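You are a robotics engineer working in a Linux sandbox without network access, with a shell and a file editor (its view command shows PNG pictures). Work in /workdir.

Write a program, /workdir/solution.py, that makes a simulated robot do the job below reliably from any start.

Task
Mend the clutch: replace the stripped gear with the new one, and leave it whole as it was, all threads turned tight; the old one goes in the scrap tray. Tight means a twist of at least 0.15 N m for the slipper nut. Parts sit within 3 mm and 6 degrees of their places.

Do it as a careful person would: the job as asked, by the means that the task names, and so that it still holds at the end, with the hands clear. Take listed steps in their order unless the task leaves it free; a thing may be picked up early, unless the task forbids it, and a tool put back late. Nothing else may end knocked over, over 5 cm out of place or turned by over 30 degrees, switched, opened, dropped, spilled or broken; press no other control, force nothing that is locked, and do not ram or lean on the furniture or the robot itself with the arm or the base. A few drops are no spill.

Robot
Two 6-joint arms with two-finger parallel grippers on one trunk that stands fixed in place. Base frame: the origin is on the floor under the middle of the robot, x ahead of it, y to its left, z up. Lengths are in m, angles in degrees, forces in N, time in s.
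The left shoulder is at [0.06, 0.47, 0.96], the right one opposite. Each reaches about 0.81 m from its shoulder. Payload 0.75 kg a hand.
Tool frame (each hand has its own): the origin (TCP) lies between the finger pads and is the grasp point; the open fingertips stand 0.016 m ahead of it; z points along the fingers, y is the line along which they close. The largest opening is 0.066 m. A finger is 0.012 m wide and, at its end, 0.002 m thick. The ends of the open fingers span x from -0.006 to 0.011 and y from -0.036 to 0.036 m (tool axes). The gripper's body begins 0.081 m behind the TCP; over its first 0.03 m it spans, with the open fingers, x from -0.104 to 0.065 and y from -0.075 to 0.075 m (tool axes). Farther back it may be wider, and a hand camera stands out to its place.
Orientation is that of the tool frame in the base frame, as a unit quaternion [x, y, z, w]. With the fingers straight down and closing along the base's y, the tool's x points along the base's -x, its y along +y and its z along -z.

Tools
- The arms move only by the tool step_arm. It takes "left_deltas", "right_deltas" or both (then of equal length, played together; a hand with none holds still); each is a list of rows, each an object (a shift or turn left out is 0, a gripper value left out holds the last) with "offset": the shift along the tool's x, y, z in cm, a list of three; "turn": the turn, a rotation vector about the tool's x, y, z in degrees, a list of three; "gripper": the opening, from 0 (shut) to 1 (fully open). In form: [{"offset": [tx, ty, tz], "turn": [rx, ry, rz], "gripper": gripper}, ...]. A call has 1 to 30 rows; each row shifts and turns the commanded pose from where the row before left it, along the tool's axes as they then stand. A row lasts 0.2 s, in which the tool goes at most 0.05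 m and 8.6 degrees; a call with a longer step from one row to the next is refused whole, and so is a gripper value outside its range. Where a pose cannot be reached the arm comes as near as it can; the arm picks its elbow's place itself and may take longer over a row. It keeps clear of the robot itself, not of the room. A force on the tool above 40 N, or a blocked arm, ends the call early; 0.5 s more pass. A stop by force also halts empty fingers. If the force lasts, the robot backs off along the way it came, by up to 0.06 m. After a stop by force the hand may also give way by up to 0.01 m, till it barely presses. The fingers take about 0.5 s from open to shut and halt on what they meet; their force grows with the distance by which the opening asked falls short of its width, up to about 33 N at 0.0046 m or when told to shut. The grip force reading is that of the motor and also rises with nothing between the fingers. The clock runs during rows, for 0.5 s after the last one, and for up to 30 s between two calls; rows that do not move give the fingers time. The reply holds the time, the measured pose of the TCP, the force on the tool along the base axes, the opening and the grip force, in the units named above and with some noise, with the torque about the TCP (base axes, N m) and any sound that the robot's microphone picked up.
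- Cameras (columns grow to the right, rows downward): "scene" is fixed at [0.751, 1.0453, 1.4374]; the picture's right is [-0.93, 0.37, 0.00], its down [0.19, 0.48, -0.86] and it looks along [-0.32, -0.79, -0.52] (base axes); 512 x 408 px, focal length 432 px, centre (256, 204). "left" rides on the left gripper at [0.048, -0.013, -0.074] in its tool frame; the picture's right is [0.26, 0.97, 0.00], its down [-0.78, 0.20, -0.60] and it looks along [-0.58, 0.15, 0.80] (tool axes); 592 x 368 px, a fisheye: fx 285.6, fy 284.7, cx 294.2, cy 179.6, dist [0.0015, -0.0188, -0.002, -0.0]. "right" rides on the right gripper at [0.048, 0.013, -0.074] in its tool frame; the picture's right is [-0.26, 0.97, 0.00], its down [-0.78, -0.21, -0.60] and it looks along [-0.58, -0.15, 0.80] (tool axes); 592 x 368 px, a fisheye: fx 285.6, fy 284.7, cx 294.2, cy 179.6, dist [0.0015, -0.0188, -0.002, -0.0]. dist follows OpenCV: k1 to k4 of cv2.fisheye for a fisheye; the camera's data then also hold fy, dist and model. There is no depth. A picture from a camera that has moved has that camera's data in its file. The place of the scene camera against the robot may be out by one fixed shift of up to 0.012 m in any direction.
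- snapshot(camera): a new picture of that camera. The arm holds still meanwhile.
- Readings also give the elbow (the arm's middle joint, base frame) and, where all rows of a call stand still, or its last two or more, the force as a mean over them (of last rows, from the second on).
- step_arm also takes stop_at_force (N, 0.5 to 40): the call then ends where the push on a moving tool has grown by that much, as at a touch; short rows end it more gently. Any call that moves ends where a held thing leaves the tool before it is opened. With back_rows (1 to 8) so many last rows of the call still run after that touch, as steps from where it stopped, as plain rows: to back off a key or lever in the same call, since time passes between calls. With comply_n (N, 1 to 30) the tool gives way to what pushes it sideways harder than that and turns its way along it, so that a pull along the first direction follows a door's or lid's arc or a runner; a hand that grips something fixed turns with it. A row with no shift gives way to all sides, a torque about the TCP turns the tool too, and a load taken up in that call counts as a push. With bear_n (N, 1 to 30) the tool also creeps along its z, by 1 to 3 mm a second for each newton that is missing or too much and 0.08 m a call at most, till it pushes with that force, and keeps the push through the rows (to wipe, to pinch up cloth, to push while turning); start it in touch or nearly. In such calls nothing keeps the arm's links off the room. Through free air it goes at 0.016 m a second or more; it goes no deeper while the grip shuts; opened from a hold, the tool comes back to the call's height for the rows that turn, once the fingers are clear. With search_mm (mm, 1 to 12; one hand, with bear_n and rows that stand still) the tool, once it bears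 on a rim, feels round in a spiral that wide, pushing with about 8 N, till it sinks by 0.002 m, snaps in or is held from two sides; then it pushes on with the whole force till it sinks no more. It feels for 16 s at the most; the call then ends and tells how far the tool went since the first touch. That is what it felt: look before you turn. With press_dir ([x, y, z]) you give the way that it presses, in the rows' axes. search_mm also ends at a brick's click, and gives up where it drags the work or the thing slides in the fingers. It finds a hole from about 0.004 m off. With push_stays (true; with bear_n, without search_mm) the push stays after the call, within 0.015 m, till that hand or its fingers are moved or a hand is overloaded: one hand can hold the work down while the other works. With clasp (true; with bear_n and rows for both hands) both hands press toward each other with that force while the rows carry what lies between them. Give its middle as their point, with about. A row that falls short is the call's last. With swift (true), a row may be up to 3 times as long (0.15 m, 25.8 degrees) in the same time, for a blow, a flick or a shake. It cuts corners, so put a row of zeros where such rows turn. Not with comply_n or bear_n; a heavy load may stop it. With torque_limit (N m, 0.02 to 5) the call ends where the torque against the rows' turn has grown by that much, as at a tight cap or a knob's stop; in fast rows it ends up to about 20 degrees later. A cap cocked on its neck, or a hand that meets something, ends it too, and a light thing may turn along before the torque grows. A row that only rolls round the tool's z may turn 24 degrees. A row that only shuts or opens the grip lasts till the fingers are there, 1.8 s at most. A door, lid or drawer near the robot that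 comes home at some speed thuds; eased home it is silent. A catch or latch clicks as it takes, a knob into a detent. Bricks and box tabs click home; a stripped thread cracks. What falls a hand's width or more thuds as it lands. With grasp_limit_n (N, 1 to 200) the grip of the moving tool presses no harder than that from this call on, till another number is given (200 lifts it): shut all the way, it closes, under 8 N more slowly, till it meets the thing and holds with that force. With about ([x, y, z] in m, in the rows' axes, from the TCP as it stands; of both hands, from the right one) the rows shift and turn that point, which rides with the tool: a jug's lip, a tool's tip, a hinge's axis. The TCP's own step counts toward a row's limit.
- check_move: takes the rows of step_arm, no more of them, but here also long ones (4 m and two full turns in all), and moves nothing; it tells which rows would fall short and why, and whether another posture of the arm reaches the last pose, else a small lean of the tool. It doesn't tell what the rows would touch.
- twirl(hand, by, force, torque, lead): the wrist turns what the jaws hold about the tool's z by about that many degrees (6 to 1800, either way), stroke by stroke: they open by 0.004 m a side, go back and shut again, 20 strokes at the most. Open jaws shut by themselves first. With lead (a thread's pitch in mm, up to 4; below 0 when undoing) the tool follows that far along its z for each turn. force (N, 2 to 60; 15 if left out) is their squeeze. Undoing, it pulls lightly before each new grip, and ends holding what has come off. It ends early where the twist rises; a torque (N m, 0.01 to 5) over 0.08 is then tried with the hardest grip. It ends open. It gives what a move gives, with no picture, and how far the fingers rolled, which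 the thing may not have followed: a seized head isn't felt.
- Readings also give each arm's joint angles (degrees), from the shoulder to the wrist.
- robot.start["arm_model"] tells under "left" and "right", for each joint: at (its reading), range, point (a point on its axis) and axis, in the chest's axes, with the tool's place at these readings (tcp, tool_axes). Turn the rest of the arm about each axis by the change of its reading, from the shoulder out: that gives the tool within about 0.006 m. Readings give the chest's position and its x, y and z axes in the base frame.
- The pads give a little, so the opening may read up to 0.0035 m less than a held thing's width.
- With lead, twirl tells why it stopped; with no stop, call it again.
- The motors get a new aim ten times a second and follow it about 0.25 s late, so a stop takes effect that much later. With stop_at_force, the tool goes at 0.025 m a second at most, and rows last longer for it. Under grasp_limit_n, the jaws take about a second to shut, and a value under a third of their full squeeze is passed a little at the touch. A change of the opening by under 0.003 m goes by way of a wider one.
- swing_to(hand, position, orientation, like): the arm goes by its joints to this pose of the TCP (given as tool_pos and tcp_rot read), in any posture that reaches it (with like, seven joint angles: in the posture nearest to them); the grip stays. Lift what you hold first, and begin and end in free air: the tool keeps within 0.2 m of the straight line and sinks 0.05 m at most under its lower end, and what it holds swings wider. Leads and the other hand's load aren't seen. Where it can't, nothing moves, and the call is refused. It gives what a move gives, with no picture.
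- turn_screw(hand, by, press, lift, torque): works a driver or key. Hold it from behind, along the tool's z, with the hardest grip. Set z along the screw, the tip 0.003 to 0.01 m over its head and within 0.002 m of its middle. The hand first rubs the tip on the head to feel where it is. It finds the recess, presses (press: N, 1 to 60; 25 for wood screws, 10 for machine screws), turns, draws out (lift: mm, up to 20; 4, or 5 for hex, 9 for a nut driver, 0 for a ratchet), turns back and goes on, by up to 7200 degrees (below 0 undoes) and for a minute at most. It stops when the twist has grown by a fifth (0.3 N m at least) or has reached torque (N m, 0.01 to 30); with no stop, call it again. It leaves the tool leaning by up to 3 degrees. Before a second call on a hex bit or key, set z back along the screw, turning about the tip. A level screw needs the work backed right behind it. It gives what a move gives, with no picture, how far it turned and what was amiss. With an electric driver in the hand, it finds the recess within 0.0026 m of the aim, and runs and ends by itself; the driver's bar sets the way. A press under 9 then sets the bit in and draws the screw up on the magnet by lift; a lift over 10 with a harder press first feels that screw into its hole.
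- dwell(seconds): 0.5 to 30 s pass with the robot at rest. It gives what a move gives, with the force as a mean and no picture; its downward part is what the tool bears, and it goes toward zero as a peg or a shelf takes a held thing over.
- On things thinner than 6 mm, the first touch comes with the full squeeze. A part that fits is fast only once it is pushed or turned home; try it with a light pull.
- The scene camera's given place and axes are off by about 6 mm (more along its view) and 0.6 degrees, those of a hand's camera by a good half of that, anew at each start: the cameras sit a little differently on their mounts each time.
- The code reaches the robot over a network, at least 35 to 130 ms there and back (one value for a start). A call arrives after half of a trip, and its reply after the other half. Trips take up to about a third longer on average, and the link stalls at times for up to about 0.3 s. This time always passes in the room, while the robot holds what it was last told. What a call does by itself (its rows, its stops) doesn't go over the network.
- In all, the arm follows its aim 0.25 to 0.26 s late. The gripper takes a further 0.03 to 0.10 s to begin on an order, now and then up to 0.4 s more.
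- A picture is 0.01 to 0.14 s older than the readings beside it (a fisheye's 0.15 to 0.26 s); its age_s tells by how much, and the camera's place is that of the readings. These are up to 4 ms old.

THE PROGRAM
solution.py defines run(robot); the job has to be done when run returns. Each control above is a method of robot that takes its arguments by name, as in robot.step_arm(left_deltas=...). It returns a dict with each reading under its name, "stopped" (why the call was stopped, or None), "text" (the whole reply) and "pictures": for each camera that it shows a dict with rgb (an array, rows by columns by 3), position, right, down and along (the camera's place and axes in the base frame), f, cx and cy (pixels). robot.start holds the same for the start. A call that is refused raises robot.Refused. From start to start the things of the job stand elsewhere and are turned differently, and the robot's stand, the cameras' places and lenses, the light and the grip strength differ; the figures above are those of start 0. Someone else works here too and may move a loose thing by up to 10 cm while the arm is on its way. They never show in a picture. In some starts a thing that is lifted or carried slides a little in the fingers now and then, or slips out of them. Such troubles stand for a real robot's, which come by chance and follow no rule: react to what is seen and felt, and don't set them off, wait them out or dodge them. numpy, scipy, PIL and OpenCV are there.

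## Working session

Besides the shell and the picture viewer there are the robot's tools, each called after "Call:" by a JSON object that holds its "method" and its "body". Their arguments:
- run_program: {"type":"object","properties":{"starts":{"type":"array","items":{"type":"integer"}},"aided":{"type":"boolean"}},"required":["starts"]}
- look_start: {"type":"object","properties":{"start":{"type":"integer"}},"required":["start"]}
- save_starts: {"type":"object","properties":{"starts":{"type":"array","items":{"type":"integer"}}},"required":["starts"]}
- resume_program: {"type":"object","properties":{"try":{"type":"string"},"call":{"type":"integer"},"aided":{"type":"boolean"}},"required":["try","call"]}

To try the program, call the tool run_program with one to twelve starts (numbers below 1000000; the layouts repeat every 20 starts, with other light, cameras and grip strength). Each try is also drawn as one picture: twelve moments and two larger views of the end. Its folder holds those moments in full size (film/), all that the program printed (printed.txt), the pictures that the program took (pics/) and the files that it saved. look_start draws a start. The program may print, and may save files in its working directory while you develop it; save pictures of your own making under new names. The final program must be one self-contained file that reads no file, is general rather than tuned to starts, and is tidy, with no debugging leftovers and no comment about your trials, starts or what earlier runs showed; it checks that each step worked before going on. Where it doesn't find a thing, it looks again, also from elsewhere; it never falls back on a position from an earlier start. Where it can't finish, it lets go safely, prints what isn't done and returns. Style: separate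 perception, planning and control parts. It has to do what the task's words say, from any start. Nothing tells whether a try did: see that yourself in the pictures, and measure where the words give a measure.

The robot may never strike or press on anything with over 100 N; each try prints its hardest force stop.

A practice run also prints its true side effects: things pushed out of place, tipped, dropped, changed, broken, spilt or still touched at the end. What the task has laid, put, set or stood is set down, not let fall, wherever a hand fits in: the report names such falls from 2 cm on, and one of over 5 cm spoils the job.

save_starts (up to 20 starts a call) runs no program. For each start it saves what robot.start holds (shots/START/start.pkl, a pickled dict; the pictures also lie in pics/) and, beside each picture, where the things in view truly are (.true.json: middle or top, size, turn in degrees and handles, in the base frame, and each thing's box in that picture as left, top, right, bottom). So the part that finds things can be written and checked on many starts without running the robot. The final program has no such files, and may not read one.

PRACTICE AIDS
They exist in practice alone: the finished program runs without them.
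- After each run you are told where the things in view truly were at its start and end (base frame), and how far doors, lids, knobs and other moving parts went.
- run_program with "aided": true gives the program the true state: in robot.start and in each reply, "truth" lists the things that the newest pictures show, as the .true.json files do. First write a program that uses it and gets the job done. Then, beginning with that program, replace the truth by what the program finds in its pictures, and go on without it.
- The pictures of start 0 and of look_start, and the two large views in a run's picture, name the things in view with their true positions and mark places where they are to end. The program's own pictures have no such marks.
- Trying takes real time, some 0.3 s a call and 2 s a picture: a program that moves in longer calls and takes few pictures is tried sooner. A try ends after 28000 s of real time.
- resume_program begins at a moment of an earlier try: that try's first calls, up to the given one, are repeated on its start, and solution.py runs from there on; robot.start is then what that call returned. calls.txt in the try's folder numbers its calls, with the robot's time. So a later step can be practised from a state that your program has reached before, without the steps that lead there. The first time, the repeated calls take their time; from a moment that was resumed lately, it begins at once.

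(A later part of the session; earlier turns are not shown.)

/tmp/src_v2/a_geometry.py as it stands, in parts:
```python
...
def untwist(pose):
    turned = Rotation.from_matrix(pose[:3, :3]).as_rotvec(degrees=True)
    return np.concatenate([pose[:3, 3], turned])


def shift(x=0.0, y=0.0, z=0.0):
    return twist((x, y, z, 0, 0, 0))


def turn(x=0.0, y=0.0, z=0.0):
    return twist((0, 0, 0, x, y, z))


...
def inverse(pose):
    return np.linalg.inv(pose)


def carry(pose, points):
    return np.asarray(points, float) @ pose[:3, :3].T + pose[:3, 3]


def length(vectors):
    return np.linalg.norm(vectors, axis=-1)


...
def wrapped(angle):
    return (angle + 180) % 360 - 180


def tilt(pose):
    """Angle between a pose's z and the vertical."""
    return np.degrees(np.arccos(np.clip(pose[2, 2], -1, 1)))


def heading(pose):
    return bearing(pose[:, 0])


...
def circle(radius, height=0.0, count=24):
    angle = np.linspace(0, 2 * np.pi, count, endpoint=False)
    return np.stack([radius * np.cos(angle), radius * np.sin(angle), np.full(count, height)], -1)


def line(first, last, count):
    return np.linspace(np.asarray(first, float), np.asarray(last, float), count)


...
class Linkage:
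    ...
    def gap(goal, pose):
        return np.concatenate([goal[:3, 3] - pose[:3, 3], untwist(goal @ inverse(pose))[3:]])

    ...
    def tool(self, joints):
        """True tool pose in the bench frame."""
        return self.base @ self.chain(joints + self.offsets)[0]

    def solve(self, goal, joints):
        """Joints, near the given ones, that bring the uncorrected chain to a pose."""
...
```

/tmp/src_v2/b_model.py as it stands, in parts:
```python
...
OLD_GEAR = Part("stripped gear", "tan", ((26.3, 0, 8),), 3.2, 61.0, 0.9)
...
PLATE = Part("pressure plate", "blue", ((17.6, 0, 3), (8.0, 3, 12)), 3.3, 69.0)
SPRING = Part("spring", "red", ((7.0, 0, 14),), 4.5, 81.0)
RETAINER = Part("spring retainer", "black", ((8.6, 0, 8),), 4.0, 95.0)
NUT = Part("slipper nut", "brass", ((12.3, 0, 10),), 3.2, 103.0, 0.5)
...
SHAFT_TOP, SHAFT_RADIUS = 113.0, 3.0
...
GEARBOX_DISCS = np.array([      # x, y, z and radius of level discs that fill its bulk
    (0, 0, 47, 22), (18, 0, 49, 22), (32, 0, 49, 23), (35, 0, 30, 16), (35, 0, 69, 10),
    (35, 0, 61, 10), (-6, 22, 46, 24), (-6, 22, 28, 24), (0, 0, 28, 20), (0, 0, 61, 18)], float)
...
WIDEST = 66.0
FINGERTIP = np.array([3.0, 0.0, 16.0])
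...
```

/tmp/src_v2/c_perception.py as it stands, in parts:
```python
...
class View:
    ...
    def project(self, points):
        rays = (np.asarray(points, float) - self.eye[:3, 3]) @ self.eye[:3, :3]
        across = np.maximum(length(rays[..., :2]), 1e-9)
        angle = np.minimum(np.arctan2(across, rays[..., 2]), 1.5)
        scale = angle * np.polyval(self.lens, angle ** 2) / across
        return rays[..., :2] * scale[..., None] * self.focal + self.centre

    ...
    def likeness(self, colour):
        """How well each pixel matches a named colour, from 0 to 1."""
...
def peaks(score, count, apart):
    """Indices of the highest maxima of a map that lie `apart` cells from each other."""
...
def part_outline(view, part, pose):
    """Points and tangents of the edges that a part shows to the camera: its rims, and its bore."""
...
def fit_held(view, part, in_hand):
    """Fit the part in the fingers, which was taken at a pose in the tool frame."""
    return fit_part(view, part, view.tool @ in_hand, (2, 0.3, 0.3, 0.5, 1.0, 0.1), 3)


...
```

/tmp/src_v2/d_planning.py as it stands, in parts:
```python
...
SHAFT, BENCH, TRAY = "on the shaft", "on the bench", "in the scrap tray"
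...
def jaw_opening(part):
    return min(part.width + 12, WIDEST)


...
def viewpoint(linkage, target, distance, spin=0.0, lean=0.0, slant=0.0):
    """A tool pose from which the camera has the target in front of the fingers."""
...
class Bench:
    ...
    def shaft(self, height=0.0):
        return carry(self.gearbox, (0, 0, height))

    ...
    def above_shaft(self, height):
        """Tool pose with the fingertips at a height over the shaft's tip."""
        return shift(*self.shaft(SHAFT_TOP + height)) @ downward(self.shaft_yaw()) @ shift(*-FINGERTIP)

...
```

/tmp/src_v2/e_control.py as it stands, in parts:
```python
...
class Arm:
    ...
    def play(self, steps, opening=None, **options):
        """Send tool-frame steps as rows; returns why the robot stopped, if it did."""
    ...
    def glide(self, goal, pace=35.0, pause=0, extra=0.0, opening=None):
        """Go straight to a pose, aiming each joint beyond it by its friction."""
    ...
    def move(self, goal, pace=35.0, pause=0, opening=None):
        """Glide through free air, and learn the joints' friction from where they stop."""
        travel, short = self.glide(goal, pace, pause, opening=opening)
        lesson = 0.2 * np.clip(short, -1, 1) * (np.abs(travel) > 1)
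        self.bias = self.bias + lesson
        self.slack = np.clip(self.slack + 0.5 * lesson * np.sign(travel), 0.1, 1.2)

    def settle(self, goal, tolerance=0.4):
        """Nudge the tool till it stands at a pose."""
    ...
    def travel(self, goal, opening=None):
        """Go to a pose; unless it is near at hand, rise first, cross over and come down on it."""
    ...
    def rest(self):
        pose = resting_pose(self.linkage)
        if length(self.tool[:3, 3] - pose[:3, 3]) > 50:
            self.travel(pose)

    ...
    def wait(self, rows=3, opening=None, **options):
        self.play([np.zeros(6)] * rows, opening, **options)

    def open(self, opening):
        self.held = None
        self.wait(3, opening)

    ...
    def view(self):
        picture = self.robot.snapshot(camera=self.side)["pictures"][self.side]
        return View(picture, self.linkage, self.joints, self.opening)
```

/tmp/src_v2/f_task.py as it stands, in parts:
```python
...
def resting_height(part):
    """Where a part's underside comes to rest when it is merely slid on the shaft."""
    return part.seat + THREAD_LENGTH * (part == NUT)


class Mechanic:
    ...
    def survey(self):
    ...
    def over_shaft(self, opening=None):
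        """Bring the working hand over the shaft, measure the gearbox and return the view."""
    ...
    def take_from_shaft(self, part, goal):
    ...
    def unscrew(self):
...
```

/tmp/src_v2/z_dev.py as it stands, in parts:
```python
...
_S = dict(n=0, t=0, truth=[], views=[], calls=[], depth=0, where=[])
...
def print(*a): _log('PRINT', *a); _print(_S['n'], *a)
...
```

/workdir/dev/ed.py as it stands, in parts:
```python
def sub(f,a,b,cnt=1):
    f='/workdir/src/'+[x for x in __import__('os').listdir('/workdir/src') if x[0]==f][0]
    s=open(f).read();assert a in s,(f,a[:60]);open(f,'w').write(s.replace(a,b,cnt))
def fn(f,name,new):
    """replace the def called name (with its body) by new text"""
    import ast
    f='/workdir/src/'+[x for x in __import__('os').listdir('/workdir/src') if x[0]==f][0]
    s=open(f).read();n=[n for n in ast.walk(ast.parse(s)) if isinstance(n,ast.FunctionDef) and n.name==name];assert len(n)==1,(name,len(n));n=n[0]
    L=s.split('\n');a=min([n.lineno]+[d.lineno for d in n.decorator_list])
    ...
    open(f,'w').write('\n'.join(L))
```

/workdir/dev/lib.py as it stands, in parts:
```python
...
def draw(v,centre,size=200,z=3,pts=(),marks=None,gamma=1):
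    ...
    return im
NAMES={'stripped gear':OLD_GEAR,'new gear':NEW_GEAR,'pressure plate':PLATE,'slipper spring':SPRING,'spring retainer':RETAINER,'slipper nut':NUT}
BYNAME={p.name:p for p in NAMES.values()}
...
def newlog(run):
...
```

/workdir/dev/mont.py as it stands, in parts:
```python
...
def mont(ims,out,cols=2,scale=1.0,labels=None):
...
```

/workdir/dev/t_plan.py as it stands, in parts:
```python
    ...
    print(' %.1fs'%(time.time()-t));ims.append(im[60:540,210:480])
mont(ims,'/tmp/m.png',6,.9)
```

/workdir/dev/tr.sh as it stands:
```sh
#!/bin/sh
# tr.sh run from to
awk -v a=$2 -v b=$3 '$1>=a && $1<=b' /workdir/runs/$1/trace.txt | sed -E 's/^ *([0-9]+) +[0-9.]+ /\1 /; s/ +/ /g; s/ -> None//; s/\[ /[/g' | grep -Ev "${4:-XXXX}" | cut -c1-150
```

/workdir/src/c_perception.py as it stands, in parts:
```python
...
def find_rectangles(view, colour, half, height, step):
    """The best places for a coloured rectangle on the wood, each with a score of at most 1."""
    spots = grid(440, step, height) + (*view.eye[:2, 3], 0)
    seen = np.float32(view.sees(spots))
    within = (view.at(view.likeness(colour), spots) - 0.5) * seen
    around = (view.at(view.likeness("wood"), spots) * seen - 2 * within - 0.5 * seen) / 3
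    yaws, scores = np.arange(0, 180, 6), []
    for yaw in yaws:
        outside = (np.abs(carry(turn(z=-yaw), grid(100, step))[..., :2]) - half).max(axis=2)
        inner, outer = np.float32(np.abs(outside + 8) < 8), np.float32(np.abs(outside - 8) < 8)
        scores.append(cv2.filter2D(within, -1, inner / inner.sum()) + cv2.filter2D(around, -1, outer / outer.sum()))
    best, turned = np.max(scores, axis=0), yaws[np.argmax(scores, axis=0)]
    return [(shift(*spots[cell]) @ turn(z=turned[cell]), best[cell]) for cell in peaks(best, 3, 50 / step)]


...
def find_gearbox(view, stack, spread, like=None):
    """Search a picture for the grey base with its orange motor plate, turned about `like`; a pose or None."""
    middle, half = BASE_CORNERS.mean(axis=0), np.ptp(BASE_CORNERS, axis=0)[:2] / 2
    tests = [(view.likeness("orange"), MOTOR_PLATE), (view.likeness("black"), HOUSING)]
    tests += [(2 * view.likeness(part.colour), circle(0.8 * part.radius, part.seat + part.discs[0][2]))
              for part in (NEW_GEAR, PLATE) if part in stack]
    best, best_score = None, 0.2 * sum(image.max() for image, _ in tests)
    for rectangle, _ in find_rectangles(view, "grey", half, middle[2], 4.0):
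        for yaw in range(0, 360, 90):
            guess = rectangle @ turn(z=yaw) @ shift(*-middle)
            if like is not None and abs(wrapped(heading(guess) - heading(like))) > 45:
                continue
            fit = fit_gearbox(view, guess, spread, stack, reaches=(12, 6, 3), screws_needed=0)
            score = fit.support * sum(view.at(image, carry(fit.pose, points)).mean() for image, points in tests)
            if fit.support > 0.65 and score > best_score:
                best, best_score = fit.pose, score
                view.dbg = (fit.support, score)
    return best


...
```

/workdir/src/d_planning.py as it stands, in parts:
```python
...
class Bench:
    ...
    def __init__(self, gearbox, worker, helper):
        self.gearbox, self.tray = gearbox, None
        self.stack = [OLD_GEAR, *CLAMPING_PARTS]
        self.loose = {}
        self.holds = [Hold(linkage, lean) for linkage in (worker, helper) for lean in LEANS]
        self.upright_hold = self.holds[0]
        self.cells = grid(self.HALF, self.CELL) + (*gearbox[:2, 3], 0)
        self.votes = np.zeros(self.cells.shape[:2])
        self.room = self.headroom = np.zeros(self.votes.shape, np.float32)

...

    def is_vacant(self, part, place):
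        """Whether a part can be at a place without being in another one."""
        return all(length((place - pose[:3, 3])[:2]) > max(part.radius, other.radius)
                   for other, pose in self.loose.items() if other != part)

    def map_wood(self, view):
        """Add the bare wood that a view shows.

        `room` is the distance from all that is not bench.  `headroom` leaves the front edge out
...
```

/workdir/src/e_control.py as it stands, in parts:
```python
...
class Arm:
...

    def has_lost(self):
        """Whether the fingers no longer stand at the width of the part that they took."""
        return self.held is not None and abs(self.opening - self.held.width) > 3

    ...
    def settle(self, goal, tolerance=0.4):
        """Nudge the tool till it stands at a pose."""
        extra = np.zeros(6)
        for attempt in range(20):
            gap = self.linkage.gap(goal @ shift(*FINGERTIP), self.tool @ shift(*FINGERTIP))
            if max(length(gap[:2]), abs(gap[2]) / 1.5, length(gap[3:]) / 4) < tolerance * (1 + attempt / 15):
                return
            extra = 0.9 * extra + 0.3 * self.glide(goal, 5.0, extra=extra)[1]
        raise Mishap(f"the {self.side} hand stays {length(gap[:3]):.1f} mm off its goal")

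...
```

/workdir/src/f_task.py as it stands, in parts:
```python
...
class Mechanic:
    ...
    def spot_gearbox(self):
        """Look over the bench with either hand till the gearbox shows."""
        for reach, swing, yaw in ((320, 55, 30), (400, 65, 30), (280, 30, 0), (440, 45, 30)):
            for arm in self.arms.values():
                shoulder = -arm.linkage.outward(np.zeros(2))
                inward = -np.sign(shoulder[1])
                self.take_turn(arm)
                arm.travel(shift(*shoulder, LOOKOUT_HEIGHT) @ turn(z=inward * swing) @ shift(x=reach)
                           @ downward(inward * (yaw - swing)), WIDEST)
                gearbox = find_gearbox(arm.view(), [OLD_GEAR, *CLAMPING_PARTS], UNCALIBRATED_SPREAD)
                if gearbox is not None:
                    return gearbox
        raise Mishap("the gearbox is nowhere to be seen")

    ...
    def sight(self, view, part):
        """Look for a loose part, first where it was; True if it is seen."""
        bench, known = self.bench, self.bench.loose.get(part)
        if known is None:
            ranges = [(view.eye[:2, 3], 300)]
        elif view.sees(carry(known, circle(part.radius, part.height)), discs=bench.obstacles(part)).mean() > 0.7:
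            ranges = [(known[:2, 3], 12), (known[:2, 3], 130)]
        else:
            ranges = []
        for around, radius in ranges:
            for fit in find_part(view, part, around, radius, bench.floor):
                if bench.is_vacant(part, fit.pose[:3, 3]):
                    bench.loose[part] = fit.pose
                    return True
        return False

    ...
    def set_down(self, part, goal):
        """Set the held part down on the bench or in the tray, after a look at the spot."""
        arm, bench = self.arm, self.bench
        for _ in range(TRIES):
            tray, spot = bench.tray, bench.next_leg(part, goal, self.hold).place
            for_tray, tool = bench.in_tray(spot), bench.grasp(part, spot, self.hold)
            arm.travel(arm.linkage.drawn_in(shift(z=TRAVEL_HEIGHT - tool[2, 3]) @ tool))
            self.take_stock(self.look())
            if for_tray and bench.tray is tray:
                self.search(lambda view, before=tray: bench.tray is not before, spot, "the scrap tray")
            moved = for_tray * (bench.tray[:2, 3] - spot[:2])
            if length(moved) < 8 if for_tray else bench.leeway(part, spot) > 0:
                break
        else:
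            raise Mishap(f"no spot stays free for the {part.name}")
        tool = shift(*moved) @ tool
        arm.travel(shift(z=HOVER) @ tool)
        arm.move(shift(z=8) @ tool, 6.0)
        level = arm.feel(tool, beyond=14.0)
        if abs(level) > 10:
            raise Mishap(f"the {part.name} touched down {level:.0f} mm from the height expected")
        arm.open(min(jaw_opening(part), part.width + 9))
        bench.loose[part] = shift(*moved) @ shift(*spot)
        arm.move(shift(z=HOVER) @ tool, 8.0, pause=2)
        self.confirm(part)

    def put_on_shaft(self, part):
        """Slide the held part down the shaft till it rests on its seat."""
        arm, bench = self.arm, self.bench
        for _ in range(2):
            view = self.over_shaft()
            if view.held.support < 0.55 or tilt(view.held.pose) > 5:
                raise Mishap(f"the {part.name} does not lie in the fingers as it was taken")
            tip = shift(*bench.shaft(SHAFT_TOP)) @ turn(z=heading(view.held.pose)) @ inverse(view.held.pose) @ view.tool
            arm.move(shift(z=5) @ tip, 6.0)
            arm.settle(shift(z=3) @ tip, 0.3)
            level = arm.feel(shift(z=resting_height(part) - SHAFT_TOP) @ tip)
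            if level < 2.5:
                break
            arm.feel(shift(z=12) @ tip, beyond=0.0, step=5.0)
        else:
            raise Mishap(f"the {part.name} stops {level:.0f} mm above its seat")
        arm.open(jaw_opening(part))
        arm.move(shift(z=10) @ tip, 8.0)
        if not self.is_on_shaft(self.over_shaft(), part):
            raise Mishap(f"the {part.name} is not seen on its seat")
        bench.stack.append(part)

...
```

```bash
cd /workdir && dev/tr.sh 016_start36 228 300 'settle|track' | head -40; echo; grep -n "PRINT" runs/016_start35/trace.txt; sed -n 286,293p runs/016_start30/calls.txt | cut -c1-250
```

```text
234 seize pressure plate [325.69 163.4 68.98] [328.65 162.91 85.73] [6] [3.09 0. 17.16 -0.15 -0.03 -0.07] o=34.8
246 feel left [328.65 162.91 141.75] -> -4.52 [12] [0.83 -0.76 4.52 0.19 0.03 0.02]
246 > set_down pressure plate on the bench
249 TRUTH v30 pressure plate [252. 289. 146.] tilt 1
249 held v30 [0.35 0.09 0.86 0.15 -1.4 ] 0.91 o=34.8
249 take_stock v30 [0] tray [293.02 -55.82 -0.01] white[403. -28. -0.] brass[322. 277. -0.] black[425. 233. 0.] red[380. 278. -0.]
250 STOP stopped in row 7 (left hand): the held thing left the tool; the commanded pose is now the measured one {'heard': 'thud'}
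250 PRINT Setback: the pressure plate has left the fingers.
252 > bring pressure plate on the bench
252 > locate pressure plate
252 > search [263.44 291.26 54.22] the pressure plate
256 TRUTH v31 pressure plate [255. 288. 6.] tilt 0
256 take_stock v31 [0] tray [293.02 -55.82 -0.01] white[403. -28. -0.] brass[321. 277. -0.] black[425. 233. 0.] red[379. 279. -0.] blue[261. 290. -0.]
256 > bring stripped gear in the scrap tray
256 > take_from_shaft stripped gear in the scrap tray
259 is_on_shaft v32 stripped gear -> True [0] [0.98 0.84 0.66] [0.03 -0.25 60.99]
269 seize stripped gear [325.88 163.15 61.05] [326. 163.02 80.02] [8] [3.53 0. 17.93 0.01 9.97 -0.1 ] o=52.5
282 feel left [326. 163.02 143.97] -> 3.27 [13] [-0.56 0.73 -3.27 0.56 0.36 -0.13]
282 > set_down stripped gear in the scrap tray
286 TRUTH v33 stripped gear [280. -56. 135.] tilt 1
286 held v33 [0.66 0.24 0.32 -0.07 1.26] 0.86 o=52.5
286 take_stock v33 [0] tray [290.28 -57.89 -0.01] white[403. -28. -0.] brass[321. 277. -0.] black[425. 233. 0.] red[379. 279. -0.] blue[261. 290. -0.]
295 feel left [290.42 -58. 22.96] -> -0.29 [7] [0.8 -0.55 0.08 0.1 -0.25 -0.03]
298 TRUTH v34 stripped gear [282. -60. 8.] tilt 0
298 confirm stripped gear [1] [292. -58.43 4.02]
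298 > bring new gear on the shaft
298 > take_from_bench new gear on the shaft

195: 555  654.2  PRINT Setback: the spring retainer stops 17 mm above its seat.
341: 825  940.6  PRINT The clutch is mended.
286 377.0 s step_arm
287 378.8 s step_arm
288 380.4 s step_arm
289 381.3 s step_arm
290 382.5 s step_arm
291 383.7 s step_arm
292 385.3 s step_arm
293 386.9 s step_arm
```

```bash
cd /workdir && dev/tr.sh 016_start35 500 610 'XX' | cut -c1-170 | head -40; cat > dev/traypos.py <<'E'
import sys; sys.path.insert(0,'/workdir/dev')
from lib import *
for r in sorted(glob.glob('runs/%s_*'%sys.argv[1])):
    L=newlog(r[5:]);T={};T0={}
    for v in L['views']:
        for t in v['truth'] or []:
            if t.get('tilt') is not None: T[t['name']]=np.array(t.get('centre',t.get('top')))*1000;T0.setdefault(t['name'],T[t['name']])
    if 'scrap tray' in T:
        c=[c for c in L['calls'] if 'set_down/feel' in c['where']]
        v=L['views'][-1]
        print(r[5:],'gear-tray',(T['stripped gear']-T['scrap tray'])[:2],'tray moved',(T['scrap tray']-T0['scrap tray'])[:2],'seen',(v['loose']['stripped gear'][:2,3]-v['tray'][:2,3]) if 'stripped gear' in v['loose'] else '')
E
python dev/traypos.py '01[56]'
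```

```text
500 settle left [350.02 225.91 22.08] 1.00 [2] [-0.13 0.09 -0.27 -0.13 0.05 0.51]
505 feel left [350.02 225.91 16.08] -> 0.41 [5] [-0.75 0.23 0.45 -0.04 -0.05 -0. ]
513 settle left [350.02 225.91 18.5 ] [8] [0.36 -0.05 -0.14 0.04 -0.14 0.03]
514 seize spring retainer [347.6 227.67 0.5 ] [350.02 225.91 18.5 ] [9] [3.41 0. 17.9 -0.17 0.17 0.27] o=16.8
515 > put_on_shaft spring retainer
520 TRUTH v45 spring retainer [309. 112. 131.] tilt 0
520 held v45 [0.43 -0.06 0.58 0.13 0.31] 0.94 o=16.8
520 track_gearbox v45 -> True [0] [322.97 113.15 -0.02 0.01 -0.04 0.96] [322.89 113.12 112.98]
531 settle left [325.71 112.83 133.32] 0.30 [10] [-0.01 -0.21 -0.28 -0.06 0.03 -0.02]
536 feel left [325.71 112.83 112.32] -> 16.70 [5] [-0.35 0.5 17.83 0.07 0.13 -0.02]
539 feel left [325.71 112.83 142.32] -> -0.93 [3] [0.37 0.04 0.93 0.11 0.08 -0.02]
541 TRUTH v46 spring retainer [309. 112. 130.] tilt 3
541 held v46 [0.35 0.02 0.55 -0. 1.11] 0.94 o=16.8
541 track_gearbox v46 -> True [0] [323.08 113.28 -0.12 0.06 -0.01 1. ] [323.05 113.16 112.88]
547 settle left [325.69 112.78 133.29] 0.30 [5] [0.26 -0.18 0.15 -0.02 -0.02 -0.05]
552 feel left [325.69 112.78 112.29] -> 17.21 [5] [0.34 -0.7 18.54 0.01 0.12 0.28]
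555 feel left [325.69 112.78 142.29] -> -2.75 [3] [0.08 -0.05 2.75 0.05 -0.01 0.16]
555 PRINT Setback: the spring retainer stops 17 mm above its seat.
556 > set_down spring retainer on the bench
559 TRUTH v47 spring retainer [343. 221. 143.] tilt 8
559 held v47 [0.37 0.08 0.31 0. 4.07] 0.95 o=16.8
559 take_stock v47 [0] tray [404.07 -107.32 0. ] brass[286. 230. -0.] tan[407. -108. 4.]
567 feel left [350.29 226.39 18. ] -> 0.50 [6] [-0.23 0.49 0.55 0.08 0.06 0.08]
570 TRUTH v48 spring retainer [344. 224. 4.] tilt 0
570 confirm spring retainer [1] [348.14 228.36 0.08]
570 > bring spring retainer on the shaft
570 > take_from_bench spring retainer on the shaft
572 confirm spring retainer [1] [348.57 228.46 -0. ]
574 settle left [351. 226.7 22. ] 1.00 [1] [-0.45 -0.01 -0.29 -0.22 -0.07 -0.01]
579 feel left [351. 226.7 16. ] -> 0.50 [5] [-0.34 0.15 0.55 0.01 -0.05 0.04]
592 settle left [351. 226.7 18.5] [13] [0.28 0.19 0.33 0.07 -0.07 0.49]
593 seize spring retainer [348.57 228.46 0.5 ] [351. 226.7 18.5] [14] [3.24 0. 18.42 0.04 0.05 0.56] o=16.8
594 > put_on_shaft spring retainer
599 TRUTH v50 spring retainer [308. 110. 129.] tilt 0
599 held v50 [-0.24 -0.07 0.6 0.24 0.9 ] 0.92 o=16.8
599 track_gearbox v50 -> True [0] [322.83 113.35 -0.21 0.01 -0.06 1.01] [322.71 113.33 112.79]
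608 settle left [325.88 112.97 133.66] 0.30 [8] [-0.05 -0.35 -0.54 0.09 0.03 -0.1 ]
015_start0 gear-tray [ 3. -2.] tray moved [0. 0.] seen [ 3.54 -2.18]
015_start17 gear-tray [-4. -1.] tray moved [1. 0.] seen [-2.47 -0.39]
015_start5 gear-tray [1. 1.] tray moved [0. 0.] seen [2.23 0.25]
016_start22 gear-tray [2. 1.] tray moved [0. 0.] seen [ 1.79 -0.61]
016_start24 gear-tray [1. 0.] tray moved [0. 0.] seen [ 0.56 -3.16]
016_start27 gear-tray [3. 4.] tray moved [-1.  2.] seen [3.17 4.63]
016_start30 gear-tray [0. 2.] tray moved [-3.  1.] seen [-1.09  0.82]
016_start31 gear-tray [-10. 286.] tray moved [0. 0.] seen 
016_start33 gear-tray [0. 3.] tray moved [0. 0.] seen [-3.61  2.71]
016_start35 gear-tray [0. 1.] tray moved [0. 1.] seen [ 2.84 -0.7 ]
016_start36 gear-tray [0. 0.] tray moved [0. 0.] seen [-1.6 -0.8]
```

```bash
cd /workdir && for r in runs/01[456]_*; do awk -v r=$r '/> put_on_shaft/{p=$5" "$6; on=1; n=0; next} /> (bring|set_down|tighten)/{on=0} on&&/feel/{for(i=1;i<=NF;i++) if($i=="->") s=s" "substr(p,1,9)":"$(i+1)} END{print substr(r,6), s}' $r/trace.txt; done; cat > /tmp/t.py <<'E'
import sys; sys.path.insert(0,'/workdir/dev')
from lib import *
L=newlog('016_start35')
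ims=[]
for i in (45,46,50):
    v=L['view'](i);r=v.r
    f=fit_held(v,RETAINER,r['in_hand'])
    pts=np.vstack([carry(f.pose,p) for p,_ in part_outline(v,RETAINER,f.pose)]+[carry(r['gearbox'],circle(3,113))])
    ims.append(draw(v,v.project(f.pose[:3,3]),130,4,pts,gamma=0.6))
    t=v.truth;print(np.subtract(t['spring retainer']['centre'],t['slipper spring']['centre'])*1000, f.pose[:3,3]-r['gearbox'][:3,3])
mont(ims,'/tmp/m.png',3,1)
for c in L['calls']:
    if 529<=c['n']<=537 or 546<=c['n']<=552 or 607<=c['n']<=613: print(c['n'],carry(c['tool'],FINGERTIP)-carry(c['goal'],FINGERTIP),'%.1f'%carry(c['tool'],FINGERTIP)[2],c['F'])
E
python /tmp/t.py
```

```text
014_start1  new gear:0.25
014_start12  new gear:0.29
014_start3  new gear:0.49
014_start6  new gear:0.49
014_start8  new gear:0.91
014_start9 
015_start0  new gear:-0.11 pressure :0.26 spring :-0.69 spring re:0.09 slipper n:0.01
015_start17  new gear:0.33 pressure :-0.06 spring :-0.59 spring re:0.27 slipper n:-0.15
015_start5  new gear:0.62 pressure :0.14 spring :-0.62 spring re:0.31 slipper n:-0.34
016_start22  new gear:-0.48 pressure :-0.59 spring :0.23 spring re:0.19 slipper n:0.95
016_start24  new gear:0.30 pressure :0.67 spring :-0.54 spring re:0.37 slipper n:-0.19
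016_start27  new gear:0.24 pressure :-0.13 spring :-3.37 spring re:-0.64 slipper n:0.63
016_start30  new gear:0.08 pressure :0.11 spring :-0.12
016_start31 
016_start33  new gear:0.49 pressure :0.26 spring :-0.43 spring re:-0.06 slipper n:2.53 slipper n:-3.91 slipper n:-0.29
016_start35  new gear:-0.01 pressure :-0.89 spring :-1.74 spring re:16.70 spring re:-0.93 spring re:17.21 spring re:-2.75 spring re:0.22 slipper n:-1.53
016_start36  new gear:0.70 pressure :0.56 spring :-0.57 spring re:-0.46 slipper n:-0.09
[-8.  2. 43.] [ -8.98   1.34 127.32]
[-8.  2. 42.] [ -9.18   1.87 127.06]
[-9.  0. 41.] [-10.41  -0.72 125.2 ]
529 [-0.13  0.6  -0.44] 116.9 [-1.1, 0.6, -1.9]
530 [ 0.52  0.12 -0.36] 116.9 [1.8, -1.3, -0.2]
531 [-0.02 -0.22 -0.28] 117.0 [1.5, -2.2, -0.1]
532 [ 0.08 -0.74  2.38] 116.9 [-1.3, 1.2, 0.2]
533 [ 1.21 -1.94  2.93] 114.9 [0.4, -0.6, 3.1]
534 [ 0.59 -0.9   4.07] 113.6 [-0.3, -1.2, 7.9]
535 [ 0.58 -0.51  5.97] 113.0 [0.0, 1.4, 10.7]
536 [-0.38  0.52  1.13] 114.1 [-3.8, 3.8, -2.5]
537 [ 0.58 -0.5  -0.61] 118.5 [-0.5, 1.9, -3.5]
546 [ 0.58 -0.43  0.24] 117.5 [2.8, -3.4, 1.3]
547 [ 0.26 -0.19  0.15] 117.4 [1.6, -2.4, 1.1]
548 [ 0.59 -0.63  2.39] 117.3 [-0.2, 1.0, 1.5]
549 [ 1.11 -1.45  1.85] 114.2 [1.7, -2.1, 6.7]
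550 [ 1.11 -1.46  4.14] 114.0 [1.3, -0.7, 8.7]
551 [ 1.52 -1.37  6.04] 113.4 [-0.9, 3.2, 8.3]
552 [ 0.31 -0.71  1.33] 114.8 [-3.7, 6.5, -1.9]
607 [-0.19 -0.85 -0.66] 117.0 [3.9, -6.5, 0.7]
608 [-0.06 -0.32 -0.54] 117.1 [3.9, -5.8, 0.1]
609 [ 0.04 -0.58  0.27] 114.8 [-0.3, -0.6, 1.2]
610 [ 0.41 -0.12 -0.04] 112.0 [1.7, -2.7, 2.8]
611 [ 0.72 -0.57  0.54] 110.1 [0.5, 0.3, 3.0]
612 [ 0.52 -0.25  0.47] 107.5 [-0.1, 0.3, 2.6]
613 [ 0.13 -0.36  0.45] 105.0 [0.0, -1.0, 2.5]
```

```bash
cd /workdir && cat > /tmp/t.py <<'E'
import sys; sys.path.insert(0,'/workdir/dev')
from lib import *
L=newlog('016_start35');K=L['K']['left']
for c in L['calls']:
    if 521<=c['n']<=533 or 579<=c['n']<=592 or 600<=c['n']<=613:
        aim=K.solve(c['cmd'],c['q'])
        print(c['n'],' | '.join('%5.2f %5.2f'%(a,b) for a,b in zip(c['q']-c['q0'],aim-c['q'])))
E
python /tmp/t.py
```

```text
521 -0.91 -0.01 |  1.44  0.10 | -0.03  0.11 |  0.22  0.20 | -1.23 -0.82 | -1.05 -0.66
522 -0.01  0.39 | -0.03 -0.64 |  0.04  0.78 | -0.28  0.19 | -0.56 -0.73 |  0.44 -0.16
523 -0.01  0.45 | -0.00 -0.61 | -0.02  0.87 |  0.34  0.31 | -0.24 -0.54 | -0.57 -0.53
524  0.03  0.46 |  0.04 -0.67 | -0.01  0.96 | -0.25  0.06 |  0.25 -0.48 |  0.63 -0.15
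525  0.07  0.34 | -0.03 -0.73 |  0.31  0.72 |  0.12  0.21 | -0.52 -0.30 | -0.52 -0.67
526 -0.03  0.22 |  0.02 -0.70 |  0.01  0.29 |  0.09 -0.15 |  0.44 -0.31 |  0.19  0.17
527  0.01  0.27 | -0.02 -0.73 | -0.00  0.25 | -0.39  0.17 | -0.01 -0.66 |  0.15 -0.32
528 -0.00  0.24 | -0.01 -0.69 | -0.00  0.23 |  0.53  0.15 | -0.25 -0.44 |  0.01 -0.66
529  0.03  0.21 |  0.01 -0.68 | -0.03  0.24 | -0.43  0.04 |  0.32 -0.37 | -0.11 -0.60
530 -0.02  0.16 | -0.05 -0.66 |  0.06  0.24 | -0.02  0.51 | -0.27 -0.48 | -0.01 -0.37
531 -0.00  0.20 |  0.00 -0.56 | -0.02  0.13 |  0.18  0.42 |  0.04 -0.15 | -0.02 -0.32
532  0.01  0.14 |  0.01 -0.19 |  0.01  0.88 |  0.04  0.08 | -0.14 -0.83 |  0.00 -0.29
533 -0.02  0.13 |  0.08 -0.03 |  0.26  0.98 | -0.02  0.02 | -0.75 -0.52 | -0.02 -0.27
579  0.05  0.03 | -0.02 -0.00 |  0.02 -0.11 | -0.21  0.01 |  0.47 -0.17 |  0.19 -0.45
580 -0.05 -0.02 |  0.03 -0.65 | -0.11 -0.27 |  0.11  0.20 |  0.35 -0.17 |  0.00 -0.83
581  0.00  0.08 | -0.02 -0.73 |  0.01 -0.25 |  0.00 -0.05 | -0.05 -0.11 |  0.00 -0.87
582  0.00  0.08 | -0.06 -0.68 | -0.00 -0.30 |  0.00 -0.07 |  0.10 -0.17 |  0.00 -0.91
583 -0.00  0.07 | -0.04 -0.54 | -0.01 -0.31 | -0.00 -0.09 |  0.04 -0.29 |  0.00 -0.94
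584  0.00  0.07 | -0.00 -0.47 | -0.02 -0.29 |  0.00 -0.10 |  0.00 -0.38 |  0.00 -0.97
585  0.02  0.04 | -0.03 -0.45 | -0.02 -0.24 |  0.00 -0.12 | -0.02 -0.38 | -0.47 -0.52
586 -0.00 -0.01 |  0.02 -0.41 | -0.06 -0.14 |  0.05 -0.19 | -0.18 -0.16 |  0.47 -0.12
587 -0.01  0.01 | -0.03 -0.42 |  0.02 -0.03 | -0.27 -0.02 |  0.32 -0.31 |  0.07 -0.95
588  0.03  0.00 |  0.02 -0.37 | -0.03 -0.03 | -0.04  0.50 | -0.34 -0.22 |  0.02 -1.16
589  0.01 -0.07 | -0.01 -0.41 | -0.01  0.06 |  0.00  0.56 |  0.01  0.04 |  0.00 -1.26
590 -0.00 -0.10 | -0.04 -0.35 | -0.01  0.10 |  0.24  0.38 |  0.65 -0.56 | -0.00 -1.31
591 -0.02 -0.09 |  0.03 -0.28 | -0.03  0.16 |  0.14 -0.11 | -0.41 -0.50 | -0.54 -0.80
592 -0.02 -0.03 | -0.04 -0.29 |  0.01  0.23 | -0.32  0.05 |  0.01 -0.50 |  0.90 -0.66
600 -0.76 -0.32 |  1.07 -0.10 |  0.31  0.71 | -0.50 -0.11 | -1.96 -0.35 | -0.99 -0.81
601 -0.06 -0.19 | -0.00 -1.20 | -0.00  1.01 | -0.17  0.13 | -0.03 -0.67 |  0.57 -0.37
602  0.05 -0.13 |  0.02 -1.34 | -0.02  1.17 |  0.21  0.29 |  0.04 -0.79 | -0.37 -1.11
603 -0.05 -0.20 | -0.13 -1.32 |  0.39  0.91 | -0.24  0.09 | -0.36 -0.53 |  0.10 -0.59
604  0.04 -0.14 | -0.08 -1.27 | -0.01  0.72 | -0.04  0.60 | -0.00 -0.36 |  0.07 -0.87
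605 -0.03 -0.19 | -0.02 -1.11 |  0.00  0.75 |  0.27  0.38 |  0.13 -0.47 |  0.02 -1.07
606  0.02 -0.15 |  0.00 -1.09 | -0.03  0.77 | -0.21  0.15 | -0.09 -0.54 | -0.08 -1.06
607 -0.01 -0.19 | -0.02 -1.09 |  0.04  0.80 |  0.21  0.38 | -0.05 -0.43 | -0.13 -0.78
608  0.01 -0.19 | -0.02 -1.03 |  0.01  0.71 | -0.13  0.08 |  0.08 -0.38 |  0.01 -0.50
609 -0.01 -0.13 | -0.00 -0.32 |  0.44  0.63 |  0.03  0.25 | -0.61 -0.35 | -0.01 -0.37
610 -0.08 -0.04 | -0.01 -0.05 |  0.56  0.42 |  0.00  0.18 | -0.66 -0.13 |  0.01 -0.33
611  0.00  0.11 |  0.01  0.24 |  0.36  0.42 | -0.00  0.17 | -0.59  0.02 | -0.01 -0.32
612  0.05  0.05 |  0.15  0.33 |  0.27  0.50 | -0.12  0.30 | -0.24 -0.18 |  0.29 -0.60
613 -0.05  0.01 |  0.04  0.27 |  0.43  0.41 |  0.22  0.29 | -0.51 -0.11 | -0.59 -0.58
```

```bash
cd /workdir && cat > /tmp/t.py <<'E'
import sys; sys.path.insert(0,'/workdir/dev')
from lib import *
L=newlog('016_start31');v=L['view'](0)
f=lambda a:cv2.cvtColor(np.uint8(255*a),cv2.COLOR_GRAY2BGR)
ims=[np.uint8(v.rgb[...,::-1]*(0.6+0.4*v.open[...,None])),f(v.likeness('grey')),f(v.likeness('wood'))]
mont([i[40:300,100:400] for i in ims],'/tmp/m.png',3,1.5)
for p in ((300,150),(280,190),(230,205),(250,90),(330,180)): print([round(float(c[p[1],p[0]]),2) for c in v.hsv])
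E
python /tmp/t.py
```

```text
[38.02, 0.56, 243.89]
[42.22, 0.54, 246.11]
[43.66, 0.5, 247.89]
[33.82, 0.65, 239.56]
[39.34, 0.57, 241.78]
```

View /tmp/m.png

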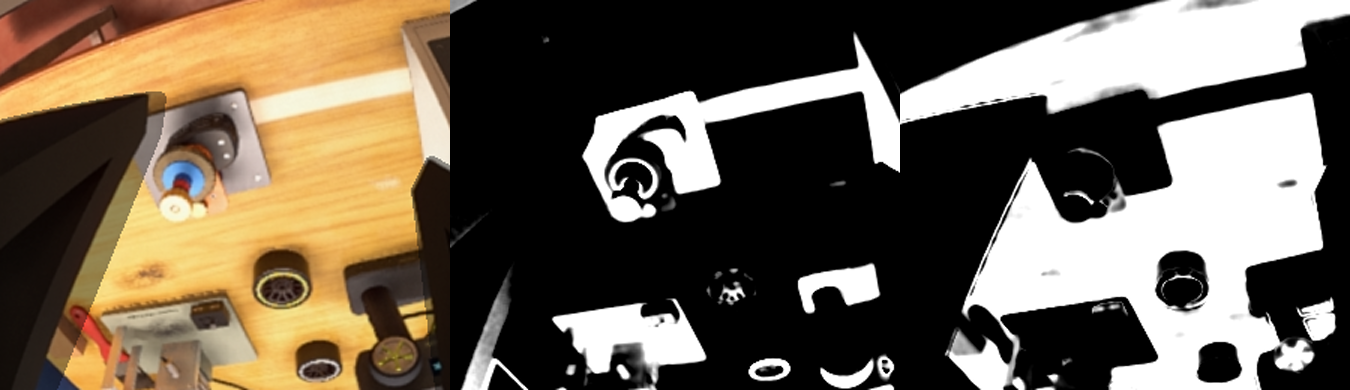

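```bash
cd /workdir && cat > /tmp/e.py <<'E'
import sys; sys.path.insert(0,'/workdir/dev')
from ed import *
sub('c','for cell in peaks(best, 3, 50 / step)]','for cell in peaks(best, 5, 70 / step)]')
sub('c','best, best_score = None, 0.2 * sum(image.max() for image, _ in tests)','best, best_score = None, 0.32 * sum(image.max() for image, _ in tests)')
sub('c','''            if like is not None and abs(wrapped(heading(guess) - heading(like))) > 45:
                continue
''','''            if like is not None and (np.abs(untwist(inverse(like) @ guess)) > [130] * 3 + [45] * 3).any():
                continue
''')
sub('c','orange motor plate, turned about `like`; a pose or None.','orange motor plate, near the pose `like`; a pose or None.')
sub('c','if fit.support > 0.65 and score > best_score:','if fit.support > 0.65 and tilt(fit.pose) < 10 and score > best_score:')
sub('f','((320, 55, 30), (400, 65, 30), (280, 30, 0), (440, 45, 30))','((360, 59, 30), (420, 66, 30), (280, 40, 20), (440, 45, 30))')
fn('d','is_vacant','''
    def is_vacant(self, part, place):
        """Whether a part can be at a place: in no other thing, and not where it was seen by mistake."""
        taken = [(carry(self.gearbox, disc[:3]), disc[3]) for disc in GEARBOX_DISCS]
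        taken += [(pose[:3, 3], max(part.radius, other.radius)) for other, pose in self.loose.items() if other != part]
        taken += [(spot, part.radius) for other, spot in self.mistaken if other == part]
        return all(length((place - middle)[:2]) > radius for middle, radius in taken)
''')
sub('d','''        self.loose = {}
''','''        self.loose = {}         # the pose of each part that is off the shaft
        self.mistaken = []      # parts and places that a closer look did not bear out
''')
fn('e','feel','''
    def feel(self, goal, beyond=10.0, step=2.5, aside=np.inf):
        """Go up or down to a pose, and beyond, till something resists; returns how far short of it.

        The hand waits for its trailing joints whenever it strays more than `aside` from the line.
        """
        sense = np.sign(self.tool[2, 3] - goal[2, 3])
        short, extra = sense * (self.tool[2, 3] - goal[2, 3]), np.zeros(6)
        for aim in np.arange(short - step, -beyond - step, -step):
            for _ in range(6):
                trail = self.glide(shift(z=sense * aim) @ goal, 3.0, extra=extra)[1]
                if length(self.error(goal)[:2]) < aside:
                    break
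                extra = 0.7 * extra + 0.2 * np.clip(trail, -0.5, 0.5)
            before, short = short, sense * (self.tool[2, 3] - goal[2, 3])
            if short - aim > max(1.8 * step, 4.0) and before - short < 0.3 * step:
                self.glide(shift(z=sense * short) @ goal, 5.0)
                break
        return short
''')
sub('e','''    def has_lost(self):''','''    def error(self, goal):
        """The shift and turn that the fingertips lack of a tool pose."""
        return self.linkage.gap(goal @ shift(*FINGERTIP), self.tool @ shift(*FINGERTIP))

    def has_lost(self):''')
sub('e','gap = self.linkage.gap(goal @ shift(*FINGERTIP), self.tool @ shift(*FINGERTIP))\n            if max','gap = self.error(goal)\n            if max')
sub('f','''            arm.settle(shift(z=3) @ tip, 0.3)
            level = arm.feel(shift(z=resting_height(part) - SHAFT_TOP) @ tip)
            if level < 2.5:
                break
''','''            arm.settle(shift(z=3) @ tip, 0.6)
            entered = arm.feel(shift(z=-4) @ tip, beyond=2.0, step=1.0, aside=0.6) < 2
            if entered and arm.feel(shift(z=resting_height(part) - SHAFT_TOP - 3) @ tip, beyond=7.0) < 5.5:
                break
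''')
sub('f','''f"the {part.name} stops {level:.0f} mm above its seat"''','''f"the {part.name} stops above its seat"''')
E
python /tmp/e.py; cat build.sh; ls dev
```

```text
#!/bin/sh
# build.sh [dev [extra files]] : concatenates src/ into solution.py
cd /workdir
if [ "$1" = dev ]; then shift; cat src/[a-y]*.py src/z_dev.py "$@" > solution.py; else cat src/[a-y]*.py > solution.py; fi
python -c "import ast;ast.parse(open('solution.py').read())"
ba0.py
ba1.py
base0.py
cal.pkl
ed.py
ex0.py
geo0.py
lib.py
mont.py
t_cal.py
t_fing.py
t_part.py
t_plan.py
t_tray.py
tr.sh
traypos.py
```

```bash
cd /workdir && cat > /tmp/e.py <<'E'
import sys; sys.path.insert(0,'/workdir/dev')
from ed import *
sub('f','resting_height(part) - SHAFT_TOP - 3) @ tip, beyond=7.0) < 5.5','resting_height(part) - SHAFT_TOP) @ tip) < 3')
sub('f','''            ranges = [(known[:2, 3], 12), (known[:2, 3], 130)]
''','''            ranges = [(known[:2, 3], 12), (known[:2, 3], 130)][:1 + (length(known[:3, 3] - view.eye[:3, 3]) < 280)]
''')
sub('f','''        arm.move(shift(z=8) @ tool, 6.0)
''','''        arm.move(shift(z=8) @ tool, 6.0)
        arm.settle(shift(z=6) @ tool, 1.0)
''')
sub('f','''        level = arm.feel(tool, beyond=14.0)
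''','''        level = arm.feel(tool, beyond=14.0, aside=1.2)
''')
E
python /tmp/e.py; cat > dev/x_drop.py <<'E'
def _truth(m, part):
    name = {'spring': 'slipper spring'}.get(part.name, part.name)
    T = {t['name']: t for t in _S['truth']}
    if 'gearbox' in T: _S.setdefault('sh', np.array(T['stripped gear']['centre']) * 1000 * (1, 1, 0) + (0, 0, 850))
    return (np.array(T[name]['centre']) * 1000 - _S['sh'], T[name]['tilt']) if name in T else None
def _experiment(m):
    rng = np.random.default_rng(int(abs(m.arm.joints[0]) * 1e4))
    m.survey(); _truth(m, NUT); m.unscrew(); a = m.arm; b = m.bench
    for part in (NUT, RETAINER, SPRING, PLATE, OLD_GEAR):
        m.take_from_shaft(part, BENCH)
        m.over_shaft()
        ang = rng.uniform(0, 360); d = rng.choice([0, 25, 50, 120]); u = turn(z=ang)[:3, 0]
        if d:
            a.move(shift(*(u * (d - 25))) @ b.above_shaft(26))
            a.held = None
            st = untwist(inverse(a.command) @ shift(*(u * 15)) @ a.command)
            a.play([st] * 4, jaw_opening(part))
        else: a.open(jaw_opening(part))
        a.wait(10)
        for spin in (0, 90, -90):
            a.travel(viewpoint(a.linkage, b.shaft(), 300, spin), WIDEST); a.view()
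            t = _truth(m, part)
            if t: break
        print('DROP', part.name, d, round(ang), t)
    a.rest()
E
./build.sh dev dev/x_drop.py
```

```text
(no output)
```

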